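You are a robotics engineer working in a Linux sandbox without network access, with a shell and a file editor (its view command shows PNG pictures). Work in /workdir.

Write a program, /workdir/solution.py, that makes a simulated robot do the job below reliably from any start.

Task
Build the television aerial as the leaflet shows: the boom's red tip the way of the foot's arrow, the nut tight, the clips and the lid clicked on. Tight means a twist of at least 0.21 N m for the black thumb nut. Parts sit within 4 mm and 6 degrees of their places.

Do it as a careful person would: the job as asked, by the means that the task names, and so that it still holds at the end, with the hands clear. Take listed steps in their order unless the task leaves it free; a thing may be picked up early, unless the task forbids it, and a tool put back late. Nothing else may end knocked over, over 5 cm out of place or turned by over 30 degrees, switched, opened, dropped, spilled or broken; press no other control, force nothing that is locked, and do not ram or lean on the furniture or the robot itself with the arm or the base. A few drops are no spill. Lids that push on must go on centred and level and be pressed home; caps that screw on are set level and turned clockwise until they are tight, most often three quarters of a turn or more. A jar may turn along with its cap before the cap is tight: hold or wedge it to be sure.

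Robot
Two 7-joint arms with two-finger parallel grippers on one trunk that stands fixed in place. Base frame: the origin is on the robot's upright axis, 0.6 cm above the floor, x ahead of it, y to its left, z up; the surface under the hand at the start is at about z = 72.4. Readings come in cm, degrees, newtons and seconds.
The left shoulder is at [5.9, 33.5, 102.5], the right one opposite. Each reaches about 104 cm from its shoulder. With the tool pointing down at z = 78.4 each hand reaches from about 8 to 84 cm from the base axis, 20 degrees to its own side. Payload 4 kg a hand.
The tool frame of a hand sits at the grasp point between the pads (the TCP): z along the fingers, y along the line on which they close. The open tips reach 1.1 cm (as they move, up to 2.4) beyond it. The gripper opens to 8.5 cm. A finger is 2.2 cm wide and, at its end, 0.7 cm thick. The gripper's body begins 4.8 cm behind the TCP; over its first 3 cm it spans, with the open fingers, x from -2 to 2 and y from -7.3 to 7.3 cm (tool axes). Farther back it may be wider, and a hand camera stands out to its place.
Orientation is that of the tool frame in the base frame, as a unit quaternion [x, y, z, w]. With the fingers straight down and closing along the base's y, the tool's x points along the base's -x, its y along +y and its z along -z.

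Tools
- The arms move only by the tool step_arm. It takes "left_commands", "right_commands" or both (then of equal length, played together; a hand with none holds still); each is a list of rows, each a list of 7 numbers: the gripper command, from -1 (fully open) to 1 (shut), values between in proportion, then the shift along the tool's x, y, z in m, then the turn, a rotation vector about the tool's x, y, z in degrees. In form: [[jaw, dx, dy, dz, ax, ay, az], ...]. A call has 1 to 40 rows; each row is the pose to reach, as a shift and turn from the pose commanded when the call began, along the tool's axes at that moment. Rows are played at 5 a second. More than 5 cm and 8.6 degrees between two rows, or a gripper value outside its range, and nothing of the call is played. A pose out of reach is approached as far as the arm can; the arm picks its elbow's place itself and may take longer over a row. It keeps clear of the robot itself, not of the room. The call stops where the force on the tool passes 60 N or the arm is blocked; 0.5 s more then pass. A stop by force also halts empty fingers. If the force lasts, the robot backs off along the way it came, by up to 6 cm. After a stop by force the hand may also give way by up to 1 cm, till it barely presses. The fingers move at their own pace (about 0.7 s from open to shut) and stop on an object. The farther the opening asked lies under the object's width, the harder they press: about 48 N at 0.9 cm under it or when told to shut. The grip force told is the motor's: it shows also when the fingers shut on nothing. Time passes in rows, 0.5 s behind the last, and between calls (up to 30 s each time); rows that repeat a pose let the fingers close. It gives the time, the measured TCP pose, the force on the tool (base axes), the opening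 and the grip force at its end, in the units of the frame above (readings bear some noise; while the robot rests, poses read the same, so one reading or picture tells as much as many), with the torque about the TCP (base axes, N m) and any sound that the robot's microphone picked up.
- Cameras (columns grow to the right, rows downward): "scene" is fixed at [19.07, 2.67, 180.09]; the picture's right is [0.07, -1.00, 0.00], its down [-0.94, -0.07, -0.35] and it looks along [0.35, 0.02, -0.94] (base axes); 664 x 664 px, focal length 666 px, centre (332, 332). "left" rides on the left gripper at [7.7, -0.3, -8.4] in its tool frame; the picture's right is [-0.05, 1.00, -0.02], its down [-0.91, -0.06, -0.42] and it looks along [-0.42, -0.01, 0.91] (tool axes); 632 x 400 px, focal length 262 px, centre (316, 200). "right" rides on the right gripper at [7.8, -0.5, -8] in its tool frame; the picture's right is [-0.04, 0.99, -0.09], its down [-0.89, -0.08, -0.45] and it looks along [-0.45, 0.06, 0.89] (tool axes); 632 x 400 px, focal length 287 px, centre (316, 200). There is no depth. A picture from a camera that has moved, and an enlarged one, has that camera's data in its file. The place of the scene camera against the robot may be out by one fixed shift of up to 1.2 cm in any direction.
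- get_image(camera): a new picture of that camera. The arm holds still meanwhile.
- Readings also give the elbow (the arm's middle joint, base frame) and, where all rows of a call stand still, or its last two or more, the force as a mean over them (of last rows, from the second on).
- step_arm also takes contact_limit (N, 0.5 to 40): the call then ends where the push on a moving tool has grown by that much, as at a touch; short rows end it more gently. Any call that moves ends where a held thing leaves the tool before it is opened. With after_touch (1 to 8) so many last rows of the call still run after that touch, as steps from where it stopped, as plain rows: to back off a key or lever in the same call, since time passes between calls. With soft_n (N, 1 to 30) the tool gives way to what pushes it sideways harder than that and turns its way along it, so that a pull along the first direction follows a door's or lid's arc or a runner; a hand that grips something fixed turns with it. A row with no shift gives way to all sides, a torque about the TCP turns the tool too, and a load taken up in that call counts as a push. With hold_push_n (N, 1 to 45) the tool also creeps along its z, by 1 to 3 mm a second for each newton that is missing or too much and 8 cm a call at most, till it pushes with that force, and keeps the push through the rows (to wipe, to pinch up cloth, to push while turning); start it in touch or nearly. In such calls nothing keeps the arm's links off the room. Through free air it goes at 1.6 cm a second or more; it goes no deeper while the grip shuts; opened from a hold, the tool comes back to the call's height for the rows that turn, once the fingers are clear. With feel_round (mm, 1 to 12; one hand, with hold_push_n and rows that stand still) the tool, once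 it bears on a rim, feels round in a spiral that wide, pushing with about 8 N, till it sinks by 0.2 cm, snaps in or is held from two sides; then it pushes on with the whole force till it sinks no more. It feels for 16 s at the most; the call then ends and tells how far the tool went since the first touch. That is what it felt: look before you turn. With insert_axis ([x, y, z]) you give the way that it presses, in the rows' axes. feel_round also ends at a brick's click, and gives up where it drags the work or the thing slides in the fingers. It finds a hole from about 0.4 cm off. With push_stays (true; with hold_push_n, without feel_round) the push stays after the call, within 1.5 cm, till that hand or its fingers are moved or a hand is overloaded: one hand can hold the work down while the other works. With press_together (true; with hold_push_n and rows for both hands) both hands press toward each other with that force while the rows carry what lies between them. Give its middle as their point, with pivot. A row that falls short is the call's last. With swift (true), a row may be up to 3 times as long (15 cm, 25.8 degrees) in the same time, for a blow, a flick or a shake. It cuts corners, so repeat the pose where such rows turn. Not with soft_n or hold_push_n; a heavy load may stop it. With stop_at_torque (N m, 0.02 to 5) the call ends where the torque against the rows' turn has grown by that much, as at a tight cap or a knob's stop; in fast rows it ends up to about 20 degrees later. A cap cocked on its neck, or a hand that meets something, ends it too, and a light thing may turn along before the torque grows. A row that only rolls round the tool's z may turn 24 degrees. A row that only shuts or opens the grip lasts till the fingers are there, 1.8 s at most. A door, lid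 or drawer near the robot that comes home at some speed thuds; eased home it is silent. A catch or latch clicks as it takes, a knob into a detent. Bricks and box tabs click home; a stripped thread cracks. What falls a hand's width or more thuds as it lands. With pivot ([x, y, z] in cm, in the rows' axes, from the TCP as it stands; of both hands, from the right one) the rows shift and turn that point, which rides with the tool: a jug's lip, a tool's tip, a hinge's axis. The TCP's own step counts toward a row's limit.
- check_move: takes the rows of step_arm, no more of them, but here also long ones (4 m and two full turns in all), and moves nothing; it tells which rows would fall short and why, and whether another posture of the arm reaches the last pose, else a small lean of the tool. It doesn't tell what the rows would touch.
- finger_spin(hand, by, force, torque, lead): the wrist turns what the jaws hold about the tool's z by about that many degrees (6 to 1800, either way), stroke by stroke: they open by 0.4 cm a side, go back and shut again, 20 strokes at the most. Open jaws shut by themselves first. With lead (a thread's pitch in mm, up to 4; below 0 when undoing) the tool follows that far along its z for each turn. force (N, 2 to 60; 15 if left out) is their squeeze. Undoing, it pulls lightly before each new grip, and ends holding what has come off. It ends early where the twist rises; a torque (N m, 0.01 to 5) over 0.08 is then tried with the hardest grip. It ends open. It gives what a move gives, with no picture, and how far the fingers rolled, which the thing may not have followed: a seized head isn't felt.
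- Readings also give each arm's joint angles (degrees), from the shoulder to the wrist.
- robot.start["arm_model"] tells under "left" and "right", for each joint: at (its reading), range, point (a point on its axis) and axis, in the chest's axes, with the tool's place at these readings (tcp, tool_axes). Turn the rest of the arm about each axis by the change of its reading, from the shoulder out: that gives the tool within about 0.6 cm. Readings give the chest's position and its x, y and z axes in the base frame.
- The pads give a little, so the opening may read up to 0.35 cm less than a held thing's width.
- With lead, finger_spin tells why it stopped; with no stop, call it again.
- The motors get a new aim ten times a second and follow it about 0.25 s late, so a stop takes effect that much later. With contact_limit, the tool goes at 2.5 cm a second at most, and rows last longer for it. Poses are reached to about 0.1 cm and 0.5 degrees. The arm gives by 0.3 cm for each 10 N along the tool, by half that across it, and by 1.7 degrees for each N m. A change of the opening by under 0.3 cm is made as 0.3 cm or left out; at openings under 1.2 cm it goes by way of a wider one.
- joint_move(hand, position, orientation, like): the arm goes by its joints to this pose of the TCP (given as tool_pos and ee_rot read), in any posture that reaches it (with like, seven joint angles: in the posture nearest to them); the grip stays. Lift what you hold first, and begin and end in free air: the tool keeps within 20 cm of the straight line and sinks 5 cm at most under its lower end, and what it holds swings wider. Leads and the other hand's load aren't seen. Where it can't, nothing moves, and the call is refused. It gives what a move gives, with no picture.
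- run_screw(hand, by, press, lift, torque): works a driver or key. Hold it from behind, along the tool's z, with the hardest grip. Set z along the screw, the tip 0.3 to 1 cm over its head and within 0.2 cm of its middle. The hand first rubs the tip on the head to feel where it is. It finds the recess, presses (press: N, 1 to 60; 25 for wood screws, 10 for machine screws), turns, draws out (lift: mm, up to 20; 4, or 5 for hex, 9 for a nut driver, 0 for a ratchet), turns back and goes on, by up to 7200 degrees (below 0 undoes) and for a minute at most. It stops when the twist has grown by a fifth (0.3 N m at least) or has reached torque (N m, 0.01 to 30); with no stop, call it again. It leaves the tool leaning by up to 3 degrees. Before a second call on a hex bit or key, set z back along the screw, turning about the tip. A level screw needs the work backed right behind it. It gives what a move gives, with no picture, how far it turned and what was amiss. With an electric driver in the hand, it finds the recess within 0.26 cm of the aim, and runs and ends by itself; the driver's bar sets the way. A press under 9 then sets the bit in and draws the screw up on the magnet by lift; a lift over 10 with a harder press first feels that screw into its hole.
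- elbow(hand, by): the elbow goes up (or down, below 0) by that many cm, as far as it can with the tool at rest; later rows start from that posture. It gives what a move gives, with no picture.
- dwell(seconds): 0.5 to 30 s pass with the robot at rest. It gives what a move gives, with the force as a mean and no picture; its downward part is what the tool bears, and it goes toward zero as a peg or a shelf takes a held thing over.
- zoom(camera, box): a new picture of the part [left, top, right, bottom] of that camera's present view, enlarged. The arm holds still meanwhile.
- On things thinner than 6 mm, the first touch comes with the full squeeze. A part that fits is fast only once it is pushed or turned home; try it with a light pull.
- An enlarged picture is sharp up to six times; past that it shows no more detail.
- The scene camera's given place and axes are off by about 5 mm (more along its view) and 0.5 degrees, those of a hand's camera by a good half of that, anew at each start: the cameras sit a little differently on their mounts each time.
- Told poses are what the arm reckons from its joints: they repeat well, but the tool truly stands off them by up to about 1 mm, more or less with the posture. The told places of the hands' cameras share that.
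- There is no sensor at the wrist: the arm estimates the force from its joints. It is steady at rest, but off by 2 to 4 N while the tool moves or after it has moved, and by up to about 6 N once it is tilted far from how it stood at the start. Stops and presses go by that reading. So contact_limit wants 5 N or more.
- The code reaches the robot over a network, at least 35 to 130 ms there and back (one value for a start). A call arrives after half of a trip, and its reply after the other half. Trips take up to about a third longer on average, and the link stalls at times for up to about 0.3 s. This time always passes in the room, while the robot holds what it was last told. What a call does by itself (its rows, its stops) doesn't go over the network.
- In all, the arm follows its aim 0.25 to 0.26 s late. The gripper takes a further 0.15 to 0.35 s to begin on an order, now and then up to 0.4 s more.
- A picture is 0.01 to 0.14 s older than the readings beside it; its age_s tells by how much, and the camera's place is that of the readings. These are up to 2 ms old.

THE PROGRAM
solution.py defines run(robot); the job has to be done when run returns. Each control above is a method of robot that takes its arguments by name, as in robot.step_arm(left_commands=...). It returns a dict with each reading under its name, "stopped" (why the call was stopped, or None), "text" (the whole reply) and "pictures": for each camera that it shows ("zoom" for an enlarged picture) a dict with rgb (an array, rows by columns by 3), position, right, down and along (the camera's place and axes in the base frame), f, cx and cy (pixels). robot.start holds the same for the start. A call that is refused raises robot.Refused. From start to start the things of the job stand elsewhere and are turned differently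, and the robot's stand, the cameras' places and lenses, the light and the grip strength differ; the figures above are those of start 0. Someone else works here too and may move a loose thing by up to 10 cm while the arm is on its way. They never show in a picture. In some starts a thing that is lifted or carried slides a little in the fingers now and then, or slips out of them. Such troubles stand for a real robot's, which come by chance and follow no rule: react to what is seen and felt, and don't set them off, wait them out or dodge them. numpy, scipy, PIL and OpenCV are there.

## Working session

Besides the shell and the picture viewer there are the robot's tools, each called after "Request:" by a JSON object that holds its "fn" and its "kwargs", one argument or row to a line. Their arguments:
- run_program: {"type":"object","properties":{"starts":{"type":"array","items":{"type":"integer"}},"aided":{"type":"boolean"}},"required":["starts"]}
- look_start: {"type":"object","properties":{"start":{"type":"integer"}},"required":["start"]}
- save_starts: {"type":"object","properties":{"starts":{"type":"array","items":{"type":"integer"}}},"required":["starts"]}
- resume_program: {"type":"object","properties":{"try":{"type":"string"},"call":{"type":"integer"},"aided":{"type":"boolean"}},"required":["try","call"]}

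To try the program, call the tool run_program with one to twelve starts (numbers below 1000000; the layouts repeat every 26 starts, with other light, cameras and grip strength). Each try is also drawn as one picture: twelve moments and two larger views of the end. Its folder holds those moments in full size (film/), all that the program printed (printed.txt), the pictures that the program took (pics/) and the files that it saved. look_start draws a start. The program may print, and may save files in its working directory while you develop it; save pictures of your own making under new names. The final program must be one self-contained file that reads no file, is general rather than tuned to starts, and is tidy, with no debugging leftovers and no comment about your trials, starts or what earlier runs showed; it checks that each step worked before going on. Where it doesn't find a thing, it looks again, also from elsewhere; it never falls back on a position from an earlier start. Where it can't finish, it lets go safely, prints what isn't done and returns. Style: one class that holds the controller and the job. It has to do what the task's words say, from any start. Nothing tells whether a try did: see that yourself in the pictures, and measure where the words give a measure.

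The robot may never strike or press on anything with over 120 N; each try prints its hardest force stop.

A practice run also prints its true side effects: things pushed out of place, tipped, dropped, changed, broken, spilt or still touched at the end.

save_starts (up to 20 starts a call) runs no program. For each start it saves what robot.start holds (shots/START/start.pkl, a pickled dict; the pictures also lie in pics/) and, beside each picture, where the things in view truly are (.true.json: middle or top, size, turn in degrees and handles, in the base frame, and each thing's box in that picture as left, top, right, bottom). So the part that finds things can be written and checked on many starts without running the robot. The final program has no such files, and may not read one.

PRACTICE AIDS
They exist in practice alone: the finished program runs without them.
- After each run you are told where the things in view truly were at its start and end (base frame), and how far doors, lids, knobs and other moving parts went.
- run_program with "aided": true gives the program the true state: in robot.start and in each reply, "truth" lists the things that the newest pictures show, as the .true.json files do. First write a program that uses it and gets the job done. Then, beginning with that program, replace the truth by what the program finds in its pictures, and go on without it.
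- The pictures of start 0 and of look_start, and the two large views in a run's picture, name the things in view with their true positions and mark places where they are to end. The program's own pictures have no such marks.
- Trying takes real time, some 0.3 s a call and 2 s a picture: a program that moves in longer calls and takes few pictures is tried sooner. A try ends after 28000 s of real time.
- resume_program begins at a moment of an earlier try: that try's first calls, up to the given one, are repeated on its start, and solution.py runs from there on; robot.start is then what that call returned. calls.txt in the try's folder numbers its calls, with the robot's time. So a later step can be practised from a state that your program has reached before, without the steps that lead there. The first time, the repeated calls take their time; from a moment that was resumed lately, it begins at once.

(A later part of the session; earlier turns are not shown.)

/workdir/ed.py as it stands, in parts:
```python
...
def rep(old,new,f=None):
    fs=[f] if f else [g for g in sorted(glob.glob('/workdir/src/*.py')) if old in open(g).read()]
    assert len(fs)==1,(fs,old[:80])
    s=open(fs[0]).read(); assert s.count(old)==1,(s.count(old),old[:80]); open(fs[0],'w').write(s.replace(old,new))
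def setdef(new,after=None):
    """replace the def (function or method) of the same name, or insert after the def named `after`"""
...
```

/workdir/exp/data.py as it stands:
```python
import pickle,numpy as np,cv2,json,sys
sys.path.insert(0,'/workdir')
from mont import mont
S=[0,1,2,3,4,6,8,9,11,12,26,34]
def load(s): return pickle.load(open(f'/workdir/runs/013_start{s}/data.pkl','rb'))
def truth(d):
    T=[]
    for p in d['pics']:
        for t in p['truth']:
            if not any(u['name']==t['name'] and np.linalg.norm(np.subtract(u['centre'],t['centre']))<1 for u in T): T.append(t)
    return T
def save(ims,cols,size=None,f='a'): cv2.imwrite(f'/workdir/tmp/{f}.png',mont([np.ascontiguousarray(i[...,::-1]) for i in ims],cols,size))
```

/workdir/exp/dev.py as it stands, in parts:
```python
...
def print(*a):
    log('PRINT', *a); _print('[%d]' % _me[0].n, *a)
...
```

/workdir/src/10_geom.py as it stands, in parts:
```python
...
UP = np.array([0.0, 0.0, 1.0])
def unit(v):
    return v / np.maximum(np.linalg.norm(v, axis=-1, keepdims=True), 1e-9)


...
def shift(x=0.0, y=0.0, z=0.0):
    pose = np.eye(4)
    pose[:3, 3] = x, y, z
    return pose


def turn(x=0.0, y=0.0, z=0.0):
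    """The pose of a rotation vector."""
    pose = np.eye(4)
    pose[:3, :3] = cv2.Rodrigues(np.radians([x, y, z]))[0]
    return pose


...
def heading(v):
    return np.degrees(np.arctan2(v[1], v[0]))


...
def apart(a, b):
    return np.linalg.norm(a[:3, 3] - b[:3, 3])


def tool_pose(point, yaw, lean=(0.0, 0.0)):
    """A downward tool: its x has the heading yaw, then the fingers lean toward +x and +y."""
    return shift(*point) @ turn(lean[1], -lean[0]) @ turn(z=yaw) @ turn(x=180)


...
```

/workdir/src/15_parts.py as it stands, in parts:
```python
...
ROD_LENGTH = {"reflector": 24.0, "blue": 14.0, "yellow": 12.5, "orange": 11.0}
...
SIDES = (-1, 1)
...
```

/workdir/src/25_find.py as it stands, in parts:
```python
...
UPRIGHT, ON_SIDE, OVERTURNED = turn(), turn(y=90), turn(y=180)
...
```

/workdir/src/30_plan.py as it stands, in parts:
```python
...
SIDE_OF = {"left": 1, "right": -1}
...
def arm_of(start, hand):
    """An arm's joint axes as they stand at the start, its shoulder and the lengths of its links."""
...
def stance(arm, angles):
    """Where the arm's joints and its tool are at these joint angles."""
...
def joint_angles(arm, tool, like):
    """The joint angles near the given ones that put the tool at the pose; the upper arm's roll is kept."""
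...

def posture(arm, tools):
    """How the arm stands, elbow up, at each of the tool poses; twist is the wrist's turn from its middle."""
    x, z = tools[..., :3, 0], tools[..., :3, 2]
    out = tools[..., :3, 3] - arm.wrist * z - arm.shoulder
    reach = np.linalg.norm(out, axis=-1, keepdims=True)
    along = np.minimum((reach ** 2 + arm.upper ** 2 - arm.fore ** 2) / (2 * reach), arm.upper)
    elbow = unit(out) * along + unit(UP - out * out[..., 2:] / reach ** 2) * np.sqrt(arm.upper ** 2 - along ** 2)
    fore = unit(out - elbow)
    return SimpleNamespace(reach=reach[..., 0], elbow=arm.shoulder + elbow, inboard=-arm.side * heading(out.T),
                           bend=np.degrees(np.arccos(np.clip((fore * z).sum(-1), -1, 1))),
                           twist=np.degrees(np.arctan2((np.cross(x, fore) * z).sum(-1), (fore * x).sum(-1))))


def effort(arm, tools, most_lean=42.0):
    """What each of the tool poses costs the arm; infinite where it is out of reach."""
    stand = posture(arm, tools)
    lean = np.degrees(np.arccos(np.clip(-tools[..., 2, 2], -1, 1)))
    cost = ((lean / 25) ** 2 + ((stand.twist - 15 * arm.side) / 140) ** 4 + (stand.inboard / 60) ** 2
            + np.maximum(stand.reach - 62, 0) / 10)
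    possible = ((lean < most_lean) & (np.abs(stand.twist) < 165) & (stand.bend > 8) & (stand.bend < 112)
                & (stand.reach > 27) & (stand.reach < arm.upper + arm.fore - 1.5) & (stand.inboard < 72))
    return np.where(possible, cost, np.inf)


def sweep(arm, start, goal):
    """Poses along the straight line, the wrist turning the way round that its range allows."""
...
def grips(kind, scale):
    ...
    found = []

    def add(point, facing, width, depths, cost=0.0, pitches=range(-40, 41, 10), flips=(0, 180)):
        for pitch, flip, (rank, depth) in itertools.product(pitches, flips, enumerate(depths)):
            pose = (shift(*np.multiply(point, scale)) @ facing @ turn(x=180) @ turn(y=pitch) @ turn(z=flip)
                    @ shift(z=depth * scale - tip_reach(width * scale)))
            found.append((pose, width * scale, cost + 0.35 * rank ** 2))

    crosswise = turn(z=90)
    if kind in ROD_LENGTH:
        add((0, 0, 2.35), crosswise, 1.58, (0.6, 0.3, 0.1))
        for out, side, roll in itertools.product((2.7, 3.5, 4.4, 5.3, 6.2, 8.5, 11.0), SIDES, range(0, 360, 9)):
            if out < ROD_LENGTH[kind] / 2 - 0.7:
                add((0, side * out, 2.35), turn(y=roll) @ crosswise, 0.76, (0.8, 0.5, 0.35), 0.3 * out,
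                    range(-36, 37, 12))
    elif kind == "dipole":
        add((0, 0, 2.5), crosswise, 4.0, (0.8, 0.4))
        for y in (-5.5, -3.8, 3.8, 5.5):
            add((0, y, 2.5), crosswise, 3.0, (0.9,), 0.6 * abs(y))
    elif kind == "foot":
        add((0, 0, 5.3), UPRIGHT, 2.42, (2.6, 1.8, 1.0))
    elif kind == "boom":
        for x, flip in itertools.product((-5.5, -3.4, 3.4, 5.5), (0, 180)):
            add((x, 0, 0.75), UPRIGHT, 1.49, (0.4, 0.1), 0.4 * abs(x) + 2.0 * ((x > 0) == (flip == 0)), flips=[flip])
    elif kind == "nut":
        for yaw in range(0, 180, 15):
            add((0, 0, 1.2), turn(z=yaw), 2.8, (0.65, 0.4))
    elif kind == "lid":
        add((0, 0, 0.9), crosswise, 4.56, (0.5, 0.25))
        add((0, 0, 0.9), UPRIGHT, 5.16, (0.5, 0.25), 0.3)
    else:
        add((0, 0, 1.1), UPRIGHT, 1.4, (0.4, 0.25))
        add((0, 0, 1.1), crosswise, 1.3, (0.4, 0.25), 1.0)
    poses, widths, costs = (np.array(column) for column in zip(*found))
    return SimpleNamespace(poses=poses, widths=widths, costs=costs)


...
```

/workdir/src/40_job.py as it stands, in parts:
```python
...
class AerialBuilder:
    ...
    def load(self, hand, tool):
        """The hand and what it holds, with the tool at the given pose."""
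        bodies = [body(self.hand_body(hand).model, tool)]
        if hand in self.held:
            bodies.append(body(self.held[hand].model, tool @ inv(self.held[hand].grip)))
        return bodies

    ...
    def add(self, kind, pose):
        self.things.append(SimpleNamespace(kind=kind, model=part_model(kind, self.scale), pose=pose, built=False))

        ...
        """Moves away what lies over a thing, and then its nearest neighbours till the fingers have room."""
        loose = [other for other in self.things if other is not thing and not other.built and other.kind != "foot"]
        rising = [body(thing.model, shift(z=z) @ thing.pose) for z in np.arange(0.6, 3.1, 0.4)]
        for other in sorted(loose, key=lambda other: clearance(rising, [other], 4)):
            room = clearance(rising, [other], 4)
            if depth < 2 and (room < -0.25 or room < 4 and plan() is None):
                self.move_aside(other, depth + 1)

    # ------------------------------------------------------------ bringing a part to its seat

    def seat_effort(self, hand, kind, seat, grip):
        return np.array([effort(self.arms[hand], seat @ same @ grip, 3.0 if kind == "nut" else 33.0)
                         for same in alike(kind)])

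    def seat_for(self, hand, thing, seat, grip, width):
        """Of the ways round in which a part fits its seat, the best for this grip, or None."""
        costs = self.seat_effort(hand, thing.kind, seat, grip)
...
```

View /workdir/runs/016_start0/film.png

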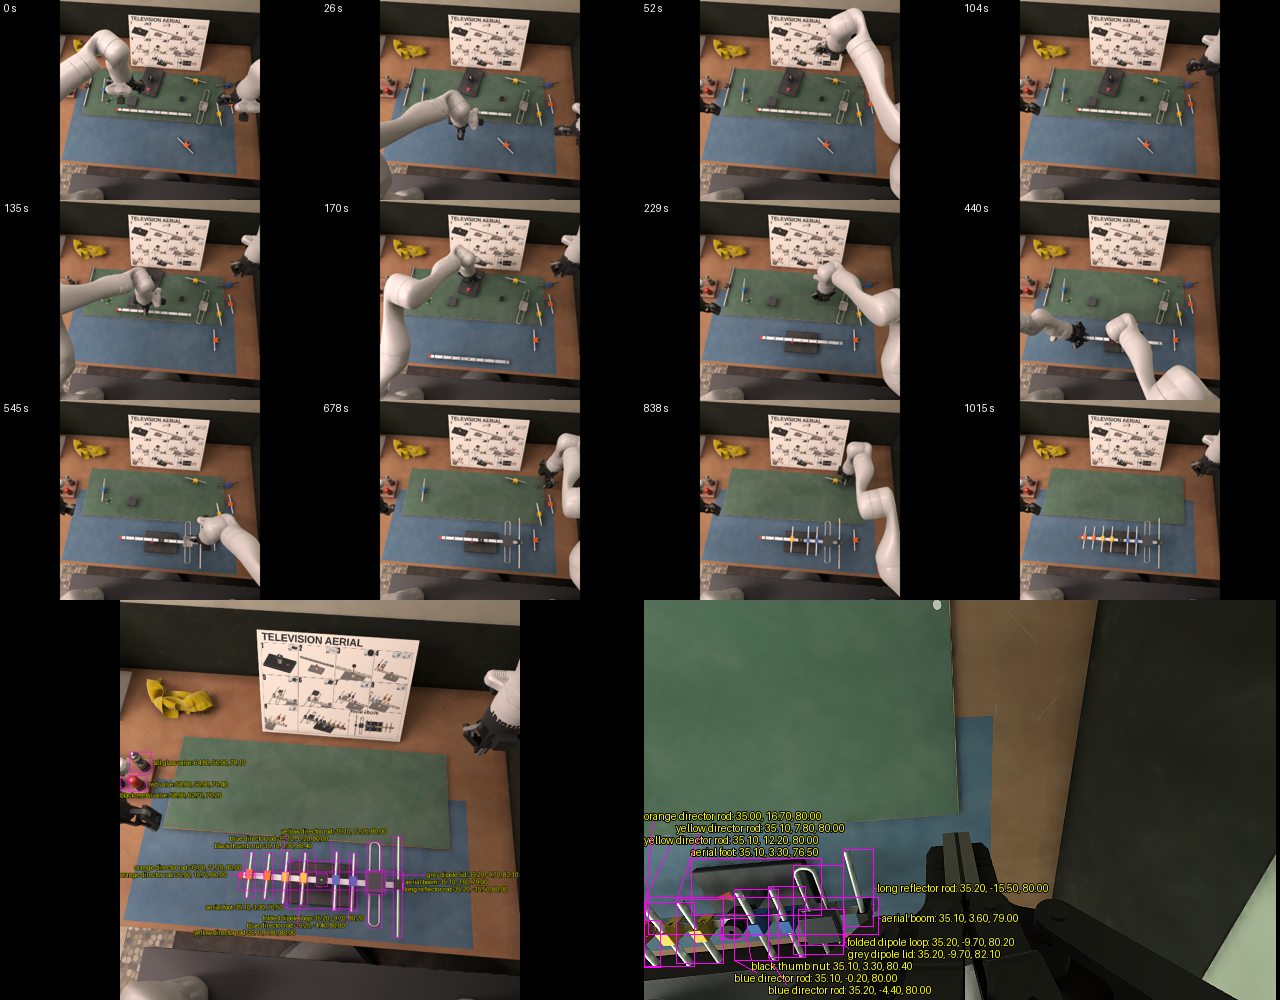

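```bash
cd /workdir && ./lg.sh 016_start0 146 200 330 | grep -v "refit\|^[0-9]* [0-9.]* [<>]" | sed -E 's/\{by: [0-9]+,lead: 1.0,torque: 0.45\}//; s/STOP stopped in/STOP/' | cut -c1-290; ls runs/016_start0 runs/016_start0/film
```

```text
 146 187.9 > install [boom foot [0 0 5.50] 2.60]
 146 187.9 > fetch boom P(35.01 2.92 78.13 y89.7 t0.1)
 146 187.9 > take boomP(26.00 8.55 72.50 y89.9 t0.4) f
 147 190.1 . l 5 T(26.03 12.06 81.79 y-90 l0,-0) F [1.3,-2.5,0.6] Tz 0.16 w 8.49 g 0.0 J [17,28,-39,133,37,30,5] tw-42 E [25,28,140] 
 147 190.1 > inspect left boomP(26.00 8.55 72.50 y89.9 t0.4)
 149 190.1 > close_on left boomP(25.93 8.56 72.48 y89.7 t0.4) 98 3.01
 150 192.0 . l 2 T(26.00 12.04 81.76 y-90 l0,-0) F [1.0,-2.6,0.4] Tz 0.19 w 3.04 g 0.1 J [17,28,-39,133,37,30,5] tw-42 E [25,28,140] 
 151 193.6 . l 5 T(25.88 11.95 78.05 y-90 l0,-0) F [0.0,-1.7,0.5] Tz 0.17 w 3.04 g 0.1 J [25,33,-29,135,46,22,-3] tw-43 E [27,24,138] 
 152 196.0 . l 9 {contact_limit: 6.0} T(25.93 12.07 75.28 y-90 l0,-0) F [1.2,-0.5,1.7] Tz 0.19 w 3.04 g 0.1 J [32,36,-20,136,52,15,-9] tw-43 E [27,20,136] 
 153 197.4 . l 2 T(25.93 12.08 75.29 y-90 l0,-0) F [1.1,-0.7,2.1] Tz 0.2 w 1.52 g 47.8 J [32,36,-20,136,52,15,-9] tw-43 E [27,20,136] 
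 153 197.4 < take left
 154 199.2 . l 6 T(25.94 11.99 79.36 y-90 l0,-0) F [1.7,-0.4,0.3] Tz -0.11 w 1.52 g 46.8 J [22,31,-32,134,42,25,0] tw-43 E [26,26,139] 
 154 199.2 < fetch left
 154 199.2 > seat left [boom foot [0 0 5.50] 2.60]
 155 201.4 . l 8 T(35.02 6.47 85.34 y-90 l0,-0) F [1.4,0.1,0.7] Tz 0.26 w 1.52 g 48.1 J [12,34,-43,112,32,46,17] tw-47 E [29,29,138] 
 155 201.4 > look_at_seat left [boom foot [0 0 5.50] 2.60]
 158 202.7 . l 1 T(35.04 6.42 84.25 y-90 l0,-0) F [0.8,-0.3,0.4] Tz 0.01 w 1.52 g 47.9 J [13,35,-42,113,33,44,16] tw-47 E [29,28,137] 
 159 207.6 . l 21 {contact_limit: 7.0} T(35.01 6.38 80.90 y-90 l-0,-0) F [0.0,-0.1,1.6] Tz 0.2 w 1.52 g 48.5 J [16,39,-39,114,37,40,13] tw-48 E [31,27,136] STOP row 21 (left hand): the force on the tool changed by as much as was asked; the commanded pose now lies on the rows line,as far al
 159 207.6 < feel 0.28
 159 207.6 > let_go left 0.70
 160 209.0 . l 2 T(35.01 6.38 80.90 y-90 l-0,-0) F [0.1,-0.3,1.3] Tz 0.2 w 2.21 g 0.1 J [16,39,-39,114,37,40,13] tw-48 E [31,27,136] 
 161 210.8 . l 6 T(35.01 6.41 87.42 y-90 l-0,-0) F [1.6,-0.2,0.0] Tz -0.08 w 2.21 g 0.0 J [11,32,-45,110,29,50,20] tw-48 E [28,30,138] 
 161 210.8 > check_seated left boomP(34.99 2.91 78.03 y89.9 t0.3) [boom foot [0 0 5.50] 2.60]
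 162 212.8 . l 2 T(35.01 6.39 87.40 y-90 l-0,-0) F [1.7,-0.3,0.1] Tz -0.05 w 8.51 g 0.0 J [11,32,-45,110,29,50,20] tw-48 E [28,30,138] 
 162 212.8 > look_at_seat left [boom foot [0 0 5.50] 2.60]
 164 212.8 > install [nut foot [0 0 7.00] 1.10]
 164 212.8 > fetch nut P(35.01 2.93 79.64 y89.7 t0.1)
 164 212.8 > take nutP(59.86 -6.94 73.14 y0.0 t0.2) f
 165 217.1 . l 14 T(40.06 42.04 102.99 y-0 l0,-0) F [0.8,-0.2,1.6] Tz 0.06 w 8.51 g 0.0 J [-35,8,-22,101,3,71,12] tw-14 E [11,37,144] 
 166 219.9 . r 10 T(59.85 -6.90 82.50 y15 l-0,0) F [0.7,-0.9,0.6] Tz 0.06 w 1.96 g 0.0 J [20,52,-11,69,10,61,-17] tw-11 E [37,-22,129] 
 167 221.7 . r 2 T(59.88 -6.96 82.54 y15 l-0,0) F [-0.2,-1.1,0.0] Tz 0.0 w 8.51 g 0.0 J [20,51,-11,69,10,61,-17] tw-11 E [37,-22,129] 
 167 221.7 > inspect right nutP(59.86 -6.94 73.14 y0.0 t0.2)
 169 221.7 > close_on right nutP(59.92 -6.91 73.12 y0.0 t0.1) 52 4.34
 170 223.6 . r 2 T(59.88 -6.96 82.54 y15 l-0,0) F [-0.1,-1.2,0.1] Tz 0.01 w 4.32 g 0.0 J [20,51,-11,69,10,61,-17] tw-11 E [37,-22,129] 
 171 225.2 . r 5 T(59.97 -6.99 78.82 y15 l0,-0) F [-0.4,-1.5,1.6] Tz 0.22 w 4.32 g 0.1 J [21,54,-10,70,10,56,-18] tw-11 E [38,-21,127] 
 172 227.6 . r 9 {contact_limit: 6.0} T(59.89 -6.87 76.05 y15 l0,0) F [0.3,-0.7,1.9] Tz 0.09 w 4.32 g 0.1 J [21,56,-10,72,10,53,-17] tw-11 E [39,-21,126] 
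 173 229.0 . r 2 T(59.88 -6.82 76.13 y15 l-0,0) F [0.3,0.8,0.9] Tz 0.01 w 2.83 g 47.8 J [20,57,-10,71,10,53,-17] tw-11 E [39,-21,126] 
 173 229.0 < take right
 174 230.8 . r 6 T(59.88 -6.90 80.16 y15 l-0,0) F [-1.6,-1.7,-1.8] Tz 0.05 w 2.83 g 48.1 J [20,53,-11,70,10,58,-17] tw-11 E [38,-22,128] 
 174 230.8 < fetch right
 174 230.8 > seat right [nut foot [0 0 7.00] 1.10]
 175 234.0 . r 12 T(35.00 3.06 85.53 y44 l0,0) F [-0.1,0.1,-0.7] Tz -0.02 w 2.83 g 47.7 J [38,35,-20,99,15,49,-20] tw-7 E [25,-19,137] 
 175 234.0 > look_at_seat right [nut foot [0 0 7.00] 1.10]
 178 235.3 . r 1 T(35.08 3.03 84.33 y45 l0,0) F [1.3,-0.6,1.0] Tz 0.05 w 2.83 g 48.5 J [38,36,-20,100,16,47,-20] tw-6 E [26,-18,137] 
 179 237.8 . r 13 {contact_limit: 7.0} T(35.08 3.01 83.09 y45 l0,0) F [-1.5,-0.5,1.8] Tz 0.16 w 2.83 g 47.8 J [38,37,-19,100,16,45,-20] tw-6 E [26,-18,136] STOP row 10 (right hand): the force on the tool changed by as much as was asked; the commanded pose now lies on the rows line,as far a
 179 237.8 < feel 0.83
 179 237.8 > tighten right
 180 239.4 . l 2 T(40.06 42.01 102.99 y-0 l0,-0) F [0.5,0.6,2.1] Tz 0.04 w 4.05 g 0.0 J [-35,8,-22,101,3,71,12] tw-14 E [11,37,144] 
 181 242.9 . l 14 T(35.08 22.91 83.90 y90 l0,-25) F [1.3,0.8,1.7] Tz 0.05 w 4.05 g 0.1 J [-22,26,-20,133,-36,29,-54] tw43 E [22,40,140] 
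 182 246.3 . l 14 {contact_limit: 6.0} T(35.09 21.12 80.39 y90 l0,-25) F [0.6,-0.5,0.7] Tz 0.29 w 4.05 g 0.0 J [-20,33,-24,135,-41,19,-51] tw31 E [27,41,138] 
 182 246.3 < feel 0.10
 183 247.9 . l 2 T(35.08 21.13 80.37 y90 l0,-25) F [1.1,1.9,2.9] Tz 0.05 w 1.52 g 47.9 J [-20,33,-24,135,-41,19,-51] tw32 E [27,41,138] 
 184 312.1 . finge r 0  T(34.86 3.13 82.87 y-156 l0,0) F [0.7,-0.6,-0.1] Tz 0.0 w 4.21 g 0.2 J [80,42,45,102,-37,52,-174] tw153 E [12,-5,134] [fingers rolled: 920.0,strokes: 6]
 185 312.1 ERR [ 0.2 -0.12 0.2 ] yaw 30.2/-59.0 tilt 0.5/0 z [79.9,81.7]
 186 372.9 . finge r 0  T(34.95 3.11 82.74 y-156 l-0,0) F [0.3,-0.7,-0.9] Tz 0.03 w 4.21 g 0.0 J [79,42,45,102,-37,52,-174] tw153 E [12,-5,134] [fingers rolled: 720.0,strokes: 5]
 187 372.9 ERR [ 0.2 -0.12 0.4 ] yaw 30.2/-59.0 tilt 0.5/0 z [79.7,81.5]
 188 440.2 . finge r 0  T(34.83 3.13 82.72 y-79 l1,0) F [-0.2,-1.1,0.0] Tz -0.02 w 4.21 g 0.0 J [68,37,25,102,-20,44,-113] tw-132 E [16,-9,136] STOP the twist at the wrist rose to the torque asked for [fingers rolled: 681.0,strokes: 6]
 189 440.2 ERR [ 0.1 -0.12 0.6 ] yaw 30.2/-42.0 tilt 0.5/0 z [79.5,81.4]
 190 452.6 . finge r 0  T(34.83 3.17 82.77 y-87 l1,0) F [0.8,-1.4,-0.4] Tz 0.09 w 4.21 g 0.1 J [70,37,27,102,-22,45,-119] tw-140 E [15,-9,136] STOP the twist at the wrist rose to the torque asked for [fingers rolled: 1.0,strokes: 2]
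 191 452.6 ERR [ 0.1 -0.12 0.6 ] yaw 30.2/-51.0 tilt 0.5/0 z [79.5,81.4]
 192 464.8 . finge r 0  T(34.77 3.24 82.81 y-90 l1,-0) F [0.6,-1.7,0.2] Tz 0.07 w 4.21 g 0.1 J [70,38,28,102,-22,46,-122] tw-144 E [15,-9,136] STOP the twist at the wrist rose to the torque asked for [fingers rolled: 1.0,strokes: 2]
 193 464.8 ERR [ 0.1 -0.12 0.6 ] yaw 30.2/-53.0 tilt 0.5/0 z [79.5,81.4]
 194 466.4 . r 2 T(34.76 3.24 82.81 y-90 l1,-0) F [0.4,-1.7,0.1] Tz 0.07 w 4.49 g 0.1 J [70,38,28,102,-22,46,-122] tw-144 E [15,-9,136] 
 195 468.0 . l 2 T(35.10 21.14 80.40 y90 l0,-25) F [1.5,-0.2,1.3] Tz -0.03 w 4.0 g 0.2 J [-21,33,-24,135,-41,19,-50] tw31 E [27,42,138] 
 196 469.8 . l 6 T(35.03 23.92 86.30 y90 l0,-25) F [0.9,-2.3,1.0] Tz -0.07 w 4.0 g 0.1 J [-22,21,-18,131,-34,36,-55] tw48 E [20,39,142] 
 197 471.6 . r 6 T(34.66 3.28 89.35 y-90 l1,-0) F [-1.3,-0.4,-1.8] Tz -0.02 w 4.49 g 0.1 J [73,32,31,98,-18,55,-125] tw-143 E [13,-12,138] 
 197 471.6 < tighten the twist at the wrist rose to the torque asked for
 197 471.6 > check_seated right nutP(35.10 2.99 80.08 y30.2 t0.5) [nut foot [0 0 7.00] 1.10]
 198 473.2 . r 2 T(34.66 3.28 89.33 y-90 l1,-0) F [-1.5,-0.4,-1.8] Tz -0.04 w 8.49 g 0.0 J [73,32,31,98,-18,55,-125] tw-143 E [13,-12,138] 
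 198 473.2 > look_at_seat right [nut foot [0 0 7.00] 1.10]
 200 473.2 > install [dipole boom [-12.80 0 0.45] 1.10]
 200 473.2 > fetch dipole P(35.02 -9.92 78.49 y89.8 t0.1)
 200 473.2 > take dipoleP(55.65 -18.64 73.21 y75.0 t1.9) f
runs/016_start0:
c
calls.txt
f
film
film.png
log.txt
pics
printed.txt
solution.py
v

runs/016_start0/film:
00_0s.png
01_26s.png
02_52s.png
03_104s.png
04_135s.png
05_170s.png
06_229s.png
07_440s.png
08_545s.png
09_678s.png
10_838s.png
11_1015s.png
```

```bash
cd /workdir && grep -n -B4 -A3 "left the tool" runs/016_start1/log.txt | grep -v "plan_\|> aim\|< aim\|CHECKP" | sed -E 's/ +/ /g; s/, /,/g' | cut -c1-420; grep -c "< take" runs/016_start*/log.txt runs/015_start*/log.txt runs/014_start*/log.txt; grep -l "left the tool" runs/*/log.txt; grep -h "had been moved" runs/*/printed.txt | sort | uniq -c | head; python3 - <<'EOF'
import pickle,numpy as np
np.set_printoptions(precision=2,suppress=True)
s=pickle.load(open('/workdir/tmp/st0.pkl','rb'))['last']
for k,v in s['arm_model']['left'].items(): print(k,np.array(v).tolist())
EOF
```

```text
230- 161 205.7 > seat right [nut foot [0 0 7.00] 1.10]
233- 161 205.7 > travel right T(34.33 3.23 86.01 y43 l0,-0)
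234: 162 209.1 . step_ r 13 T(57.57 -21.20 86.05 y10 l0,0) F [0.9,-1.3,0.0] Tz 0.2 w 0.0 g 24.9 J [7,40,-9,85,7,56,-9] tw-4 E [33,-30,135] STOP stopped in row 13 (right hand): the held thing left the tool; the commanded pose is now the measured one 
235- 162 209.1 RAISE the nut slipped out of the fingers
237- 162 209.1 PRINT the nut slipped out of the fingers; trying again
runs/016_start0/log.txt:16
runs/016_start1/log.txt:5
runs/016_start4/log.txt:6
runs/015_start0/log.txt:7
runs/015_start1/log.txt:5
runs/015_start4/log.txt:5
runs/015_start9/log.txt:6
runs/015_start0/log.txt
runs/015_start1/log.txt
runs/015_start4/log.txt
runs/015_start9/log.txt
runs/016_start1/log.txt
      1 [151] the foot had been moved; trying again
      1 [179] the nut had been moved; trying again
      1 [262] the reflector had been moved; trying again
      1 [277] the reflector had been moved; trying again
      1 [292] the reflector had been moved; trying again
      1 [307] the reflector had been moved; trying again
      1 [322] the reflector had been moved; trying again
      1 [451] the nut had been moved; trying again
      1 [580] the nut had been moved; trying again
      1 [861] the nut had been moved; trying again
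at [-10.86, 31.43, -48.77, 79.05, 23.46, 79.87, 142.28]
range [[-175.0, 175.0], [-126.0, 126.0], [-175.0, 175.0], [2.0, 145.0], [-175.0, 175.0], [-117.0, 117.0], [-175.0, 175.0]]
point [[6.0, 33.0, -12.84], [5.9, 33.53, 0.0], [16.55, 36.22, 17.95], [27.0, 37.8, 36.15], [42.91, 24.75, 32.75], [51.15, 18.35, 30.89], [51.14, 18.33, 14.15]]
axis [[0.0, 0.0, -1.0], [-0.1883, 0.9821, 0.0], [0.5121, 0.0982, 0.8533], [0.5061, 0.7682, -0.3921], [0.7787, -0.6025, -0.1753], [0.6119, 0.7909, -0.0002], [0.0003, -0.0005, -1.0]]
slides [False, False, False, False, False, False, False]
tcp [51.15, 18.33, -0.06]
tool_axes [[-1.0, 0.0002, -0.0003], [0.0002, 1.0, -0.0005], [0.0003, -0.0005, -1.0]]grep: runs/014_start*/log.txt: No such file or directory
```

```bash
cd /workdir && grep -h "left the tool" runs/015_start*/log.txt | sed -E 's/ +/ /g; s/, /,/g' | cut -c1-200 | head -6; ./lg.sh 016_start1 104 162 190 | grep -v "refit\|> inspect\|> close_on\| 2 T(" | head -70
```

```text
 305 458.1 . step_ r 8 {'stop_at_torque': 0.45} T(33.19 3.34 82.18 y-24 l-1,0) F [1.0,0.3,0.5] Tz 0.02 w 2.37 g 0.0 J [75,39,35,104,-31,48,-49] tw-76 E [14,-7,135] STOP stopped in row 5 (right hand): 
 313 478.4 . step_ r 14 {'stop_at_torque': 0.45} T(33.31 3.35 82.56 y100 l-1,1) F [-0.1,-2.4,1.9] Tz -0.06 w 2.6 g 0.0 J [45,36,-11,102,8,42,41] tw49 E [24,-16,137] STOP stopped in row 5 (right hand):
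 325 501.2 . step_ r 13 {'stop_at_torque': 0.45} T(33.30 4.19 82.48 y116 l-1,1) F [-1.7,-0.4,0.2] Tz -0.01 w 2.37 g 0.0 J [39,38,-20,101,15,43,50] tw66 E [26,-17,136] STOP stopped in row 3 (right hand
 466 628.4 . step_ r 7 {'stop_at_torque': 0.45} T(33.86 2.75 83.23 y-33 l-0,-0) F [1.1,-0.1,0.2] Tz 0.26 w 2.16 g 0.1 J [73,37,31,103,-25,47,-62] tw-86 E [14,-9,136] STOP stopped in row 5 (right hand)
 753 948.1 . step_ r 7 {'stop_at_torque': 0.45} T(43.28 2.83 84.82 y-24 l1,2) F [-1.9,-5.4,1.5] Tz -0.06 w 2.5 g 3.2 J [69,44,43,92,-36,56,-38] tw-67 E [17,-6,133] STOP stopped in row 3 (right hand): 
 305 442.3 . step_ r 5 {'stop_at_torque': 0.45} T(43.26 2.48 83.44 y-46 l-0,-0) F [-0.3,-0.6,1.2] Tz 0.03 w 2.39 g 0.1 J [71,48,48,90,-39,60,-58] tw-90 E [17,-4,130] STOP stopped in row 3 (right hand)
 104 101.8 . l 6 T(40.02 41.96 103.07 y0 l0,0) F [0.7,1.8,-0.7] Tz 0.07 w 8.51 g 0.0 J [-27,8,-14,101,2,71,12] tw-13 E [11,36,144] 
 105 105.3 . r 14 T(50.18 -8.80 83.72 y88 l-0,-0) F [0.4,-0.9,1.1] Tz 0.2 w 8.51 g 0.1 J [20,40,-13,91,11,51,50] tw59 E [32,-24,135] 
 109 109.2 . r 5 T(50.07 -8.93 79.99 y87 l0,0) F [1.3,-0.8,1.5] Tz 0.17 w 2.91 g 0.0 J [21,43,-12,93,12,45,49] tw58 E [33,-23,133] 
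 110 111.6 . r 9 {contact_limit: 6.0} T(50.15 -8.98 77.23 y88 l0,0) F [0.2,-0.9,1.6] Tz 0.15 w 2.91 g 0.1 J [21,46,-12,94,13,41,49] tw59 E [34,-23,132] 
 111 113.2 < take right
 112 115.0 . r 6 T(50.17 -8.99 81.24 y88 l0,-0) F [0.6,-0.1,-0.6] Tz 0.05 w 1.41 g 41.7 J [21,42,-13,92,12,47,49] tw58 E [32,-24,134] 
 112 115.0 > free_place right
 112 115.0 < free_place P(72.43 -2.86 74.45 y87.8 t0.0) cpu 3.8
 112 115.0 > set_down right P(72.43 -2.86 74.45 y87.8 t0.0)
 113 122.1 . r 13 T(72.28 -5.96 79.70 y88 l0,0) F [1.6,-0.7,0.0] Tz 0.15 w 1.41 g 41.6 J [20,74,-12,23,11,83,63] tw65 E [44,-20,114] 
 114 124.8 . r 10 {contact_limit: 6.0} T(72.35 -6.12 77.21 y88 l0,-0) F [0.8,-0.1,2.0] Tz 0.17 w 1.41 g 41.9 J [20,75,-12,25,12,81,63] tw65 E [44,-20,113] 
 114 124.8 < feel 0.12
 114 124.8 > let_go right
 116 128.0 . r 6 T(72.37 -6.11 83.66 y87 l-0,-0) F [0.5,-0.4,0.5] Tz 0.08 w 2.59 g 0.0 J [21,74,-12,17,11,90,64] tw65 E [44,-19,115] 
 116 128.0 > take footP(62.19 -13.03 74.43 y-89.0 t0.1) f
 117 131.6 . r 13 T(66.81 -9.92 84.82 y-8 l-0,-0) F [-0.2,0.3,1.3] Tz 0.09 w 2.59 g 0.0 J [22,57,3,51,-2,72,-27] tw-29 E [39,-20,126] 
 118 134.6 . r 12 T(62.23 -12.99 85.89 y-89 l0,0) F [0.7,-0.4,1.8] Tz 0.37 w 2.59 g 0.2 J [29,49,21,68,-17,66,-97] tw-109 E [34,-18,130] 
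 123 139.7 . r 5 T(62.25 -12.99 82.09 y-89 l-0,-0) F [1.3,-0.4,1.8] Tz 0.13 w 3.76 g 0.1 J [29,52,20,70,-18,62,-96] tw-109 E [35,-17,128] 
 124 142.1 . r 9 {contact_limit: 6.0} T(62.31 -13.03 79.36 y-89 l0,-0) F [0.8,-0.4,2.3] Tz 0.28 w 3.76 g 0.0 J [29,54,20,72,-18,58,-96] tw-110 E [36,-17,127] 
 125 143.5 < take right
 126 144.3 . r 1 T(62.09 -13.05 79.37 y-89 l-0,-1) F [1.5,0.7,-17.2] Tz 0.13 w 2.24 g 41.1 J [30,54,20,72,-18,58,-97] tw-110 E [36,-17,127] 
 127 148.5 . r 18 T(44.59 -3.04 79.41 y-89 l0,-0) F [1.5,-1.4,-21.0] Tz 0.01 w 2.24 g 41.7 J [51,43,20,97,-20,44,-110] tw-128 E [25,-11,133] 
 128 152.5 . r 17 T(42.93 -1.96 79.38 y32 l0,0) F [1.0,-0.3,-21.7] Tz 0.1 w 2.24 g 41.6 J [32,42,-12,98,12,41,-18] tw-9 E [30,-18,134] 
 129 156.5 . r 17 T(34.10 3.02 79.51 y88 l-0,0) F [0.9,-0.5,-23.6] Tz 0.14 w 2.24 g 41.8 J [35,42,-25,102,25,41,13] tw35 E [29,-17,134] 
 130 159.1 . r 10 {contact_limit: 8.0} T(34.32 3.19 78.56 y88 l0,0) F [-1.2,-1.1,1.5] Tz -0.2 w 2.24 g 41.8 J [36,43,-24,103,26,40,13] tw35 E [29,-17,134] 
 130 159.1 < feel 1.00
 130 159.1 > let_go right
 132 162.4 . r 6 T(34.20 3.11 84.95 y88 l0,0) F [1.2,-0.2,-0.8] Tz 0.09 w 3.52 g 0.2 J [33,37,-28,100,22,48,16] tw35 E [27,-20,136] 
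 135 164.2 > install [boom foot [0 0 5.50] 2.60]
 135 164.2 > fetch boom P(34.33 3.20 78.81 y87.7 t0.1)
 135 164.2 > take boomP(72.48 -2.90 74.39 y87.8 t0.3) f
 136 167.7 . r 11 T(72.26 -7.44 83.70 y88 l1,10) F [0.5,-0.8,1.4] Tz 0.08 w 8.51 g 0.2 J [9,68,-32,35,21,76,62] tw72 E [44,-27,119] 
 140 171.3 . r 5 T(72.35 -7.05 79.90 y88 l1,10) F [1.4,-0.7,1.8] Tz 0.26 w 2.91 g 0.1 J [9,70,-31,37,21,72,62] tw73 E [45,-27,117] 
 141 173.8 . r 9 {contact_limit: 6.0} T(72.38 -6.54 77.24 y88 l1,10) F [0.0,0.8,2.3] Tz 0.26 w 2.91 g 0.0 J [10,72,-31,37,22,70,62] tw73 E [46,-27,115] 
 142 175.2 < take right
 143 177.0 . r 6 T(72.32 -6.51 81.26 y88 l1,10) F [0.1,-0.6,-1.4] Tz 0.11 w 1.41 g 41.7 J [10,70,-31,35,21,74,62] tw73 E [45,-27,117] 
 143 177.0 < fetch right
 143 177.0 > seat right [boom foot [0 0 5.50] 2.60]
 144 180.9 . r 16 T(34.22 -0.27 85.78 y88 l0,10) F [1.6,0.3,0.2] Tz 0.23 w 1.41 g 42.0 J [21,31,-33,112,18,35,24] tw52 E [26,-26,139] 
 144 180.9 > look_at_seat right [boom foot [0 0 5.50] 2.60]
 147 182.1 . r 1 T(34.02 -0.41 84.62 y88 l1,10) F [0.8,0.2,1.3] Tz 0.23 w 1.41 g 41.7 J [22,32,-32,114,19,32,23] tw52 E [26,-26,138] 
 148 186.8 . r 20 {contact_limit: 7.0} T(34.18 -0.34 81.57 y88 l1,10) F [-0.2,-0.6,1.2] Tz 0.4 w 1.41 g 41.9 J [24,35,-28,115,22,27,22] tw55 E [28,-24,137] STOP stopped in row 20 (right hand
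 148 186.8 < feel 0.35
 148 186.8 > let_go right 0.70
 150 190.0 . r 6 T(34.14 -1.55 88.00 y88 l1,10) F [1.5,0.6,-0.2] Tz 0.06 w 2.11 g 0.1 J [17,28,-36,113,16,37,27] tw52 E [25,-28,140] 
 150 190.0 > check_seated right boomP(34.34 3.28 78.80 y87.5 t0.6) [boom foot [0 0 5.50] 2.60]
 151 191.8 > look_at_seat right [boom foot [0 0 5.50] 2.60]
 153 191.8 > install [nut foot [0 0 7.00] 1.10]
 153 191.8 > fetch nut P(34.31 3.20 80.23 y87.7 t0.1)
 153 191.8 > take nutP(75.12 -39.77 74.37 y-0.0 t0.3) f
 154 196.6 . r 17 T(75.25 -39.60 83.54 y-15 l-1,-0) F [-0.3,-0.7,1.5] Tz 0.2 w 8.51 g 0.0 J [-6,67,-2,30,2,83,-10] tw-10 E [45,-38,119] 
 158 200.0 . r 5 T(75.13 -39.71 80.11 y-15 l-0,0) F [-0.1,-0.7,2.0] Tz 0.37 w 4.08 g 0.1 J [-6,68,-2,35,2,77,-10] tw-10 E [45,-38,118] 
 159 202.4 . r 9 {contact_limit: 6.0} T(75.16 -39.78 77.34 y-15 l-0,0) F [0.7,-0.1,1.9] Tz 0.29 w 4.08 g 0.1 J [-6,70,-2,37,2,73,-10] tw-10 E [45,-38,117] 
 160 203.9 < take right
 161 205.7 . r 6 T(75.16 -39.77 81.33 y-15 l0,0) F [0.4,0.9,-1.0] Tz -0.09 w 2.59 g 41.8 J [-6,67,-2,35,1,78,-10] tw-10 E [44,-38,119] 
 161 205.7 < fetch right
 161 205.7 > seat right [nut foot [0 0 7.00] 1.10]
 162 209.1 . r 13 T(57.57 -21.20 86.05 y10 l0,0) F [0.9,-1.3,0.0] Tz 0.2 w 0.0 g 24.9 J [7,40,-9,85,7,56,-9] tw-4 E [33,-30,135] STOP stopped in row 13 (right hand): the held thing left the 
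 162 209.1 RAISE the nut slipped out of the fingers
 162 209.1 PRINT the nut slipped out of the fingers; trying again
 162 209.1 > free_hands
```

```bash
cd /workdir && cp -r src tmp/src_v1 && python3 - <<'EOF'
from ed import *
# ---- planning helpers
setdef('''
def elbow_up(arm, tool):
    """The joint angles that put the tool at the pose with the elbow up."""
    stand = posture(arm, tool)
    return joint_angles(arm, tool, [stand.inboard, 35, 0, 90, arm.side * stand.roll, stand.bend, -arm.side * stand.twist])
''')
setdef('''
def posture(arm, tools):
    """How the arm stands, elbow up, at each of the tool poses: the forearm's roll, the wrist's bend and its twist."""
    x, z = tools[..., :3, 0], tools[..., :3, 2]
    out = tools[..., :3, 3] - arm.wrist * z - arm.shoulder
    reach = np.linalg.norm(out, axis=-1, keepdims=True)
    along = np.minimum((reach ** 2 + arm.upper ** 2 - arm.fore ** 2) / (2 * reach), arm.upper)
    elbow = unit(out) * along + unit(UP - out * out[..., 2:] / reach ** 2) * np.sqrt(arm.upper ** 2 - along ** 2)
    fore, hinge = unit(out - elbow), unit(np.cross(UP, out))
    return SimpleNamespace(out=out, reach=reach[..., 0], inboard=-arm.side * heading(out.T),
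                           roll=heading([(np.cross(hinge, fore) * z).sum(-1), (hinge * z).sum(-1)]),
                           bend=np.degrees(np.arccos(np.clip((fore * z).sum(-1), -1, 1))),
                           twist=heading([(fore * x).sum(-1), (np.cross(x, fore) * z).sum(-1)]))
''')
setdef('''
def effort(arm, tools, most_lean=42.0):
    """What each of the tool poses costs the arm; infinite where it is out of reach."""
    stand = posture(arm, tools)
    lean = np.degrees(np.arccos(np.clip(-tools[..., 2, 2], -1, 1)))
    cost = ((lean / 25) ** 2 + (stand.twist / 140) ** 4 + (stand.inboard / 60) ** 2
            + np.maximum(stand.reach - 62, 0) / 10 + np.maximum(22 - stand.bend, 0) / 15)
    possible = ((lean < most_lean) & (np.abs(stand.twist) < 160) & (np.abs(stand.roll) < 125) & (stand.bend > 12)
                & (stand.bend < 108) & (stand.reach > 27) & (stand.reach < arm.upper + arm.fore - 1.5)
                & (stand.inboard < 72))
    return np.where(possible, cost, np.inf)
''')
setdef('''
def raised(arm, tool, height):
    """The tool's pose at that height or above, drawn in where the arm is too short for it."""
    pose = shift(z=max(height - tool[2, 3], 0)) @ tool
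    stand = posture(arm, pose)
    excess = stand.reach - max(posture(arm, tool).reach, arm.upper + arm.fore - 0.8)
    return shift(*-max(excess, 0) * unit(stand.out)) @ pose
''','effort')
setdef('''
def joint_path(arm, angles, goal):
    """The tool's poses while all joints turn evenly from the angles to the goal's."""
    end = elbow_up(arm, goal)
    count = 2 + int(max(apart(stance(arm, angles).tool, goal) / 1.5, np.abs(end - angles).max() / 5))
    return [stance(arm, between).tool for between in np.linspace(angles, end, count)]
''','raised')
rep('''    def add(point, facing, width, depths, cost=0.0, pitches=range(-40, 41, 10), flips=(0, 180)):''',
    '''    def add(point, facing, width, depths, cost=0.0, pitches=range(-180, 180, 10), flips=(0, 180)):''')
rep('''    crosswise = turn(z=90)
    if kind in ROD_LENGTH:
        add((0, 0, 2.35), crosswise, 1.58, (0.6, 0.3, 0.1))''','''    crosswise, steep = turn(z=90), range(-40, 41, 10)
    if kind in ROD_LENGTH:
        add((0, 0, 2.35), crosswise, 1.58, (0.6, 0.3, 0.1), 0.0, steep)''')
rep('''            add((0, y, 2.5), crosswise, 3.0, (0.9,), 0.6 * abs(y))
''','''            add((0, y, 2.5), crosswise, 3.0, (0.9,), 0.6 * abs(y))
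            for side, roll in itertools.product(SIDES, range(45, 136, 9)):
                add((1.2 * side, y, 2.5), turn(y=side * roll) @ crosswise, 0.64, (0.7,), 0.8 * abs(y), steep)
''')
rep('''(2.6, 1.8, 1.0))''','''(2.6, 1.8, 1.0), 0.0, steep)''')
rep('''        for x, flip in itertools.product((-5.5, -3.4, 3.4, 5.5), (0, 180)):
            add((x, 0, 0.75), UPRIGHT, 1.49, (0.4, 0.1), 0.4 * abs(x) + 2.0 * ((x > 0) == (flip == 0)), flips=[flip])''',
'''        for x, flip, roll in itertools.product((-5.5, -3.4, 3.4, 5.5), (0, 180), range(0, 360, 90)):
            hole_unseen = (x > 0) == (flip == 0)
            add((x, 0, 0.75), turn(x=roll), 1.49, (0.4, 0.1), 0.4 * abs(x) + 2.0 * hole_unseen, steep, [flip])''')
rep('''        add((0, 0, 1.1), crosswise, 1.3, (0.4, 0.25), 1.0)
''','''        add((0, 0, 1.1), crosswise, 1.3, (0.4, 0.25), 1.0)
        for facing, width in ((UPRIGHT, 3.76), (crosswise, 3.16)):
            add((0, 0, 0.08), facing, width, (0.5, 0.3), 0.0, range(90, 271, 10))
''')
EOF
python3 - <<'EOF'
import re
s=open('/workdir/src/40_job.py').read()
print(s.index('# ------------------------------------------------------------ bringing'))
EOF
cd exp && cat > t15.py <<'EOF'
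from lib import *
st=pickle.load(open('/workdir/tmp/st0.pkl','rb'))['last']
rng=np.random.default_rng(0)
for h in SIDE_OF:
    arm=arm_of(st,h); worst=0; J=[]; t=time.time(); n=0
    while n<300:
        T=tool_pose((rng.uniform(22,90),rng.uniform(-50,50),rng.uniform(75,105)),rng.uniform(-180,180),rng.uniform(-70,70,2))
        if not np.isfinite(effort(arm,T,100)): continue
        n+=1; a=elbow_up(arm,T); J.append(a); worst=max(worst,np.abs(stance(arm,a).tool-T).max())
    print(h,worst,np.min(J,0),np.max(J,0),(time.time()-t)/300)
EOF
OMP_NUM_THREADS=1 python3 t15.py
```

```text
22635
left 0.00832801468941824 [ -96.72  -20.39    0.     28.82 -120.75   12.57 -160.47] [ 71.2   88.15   0.   139.84 125.82 106.93 158.77] 0.0019991922378540038
right 0.008421387361373434 [ -78.93  -11.42    0.     26.76 -121.06   11.4  -157.24] [ 71.47  88.67   0.   139.75 116.01 107.07 159.87] 0.0019562037785847983
```

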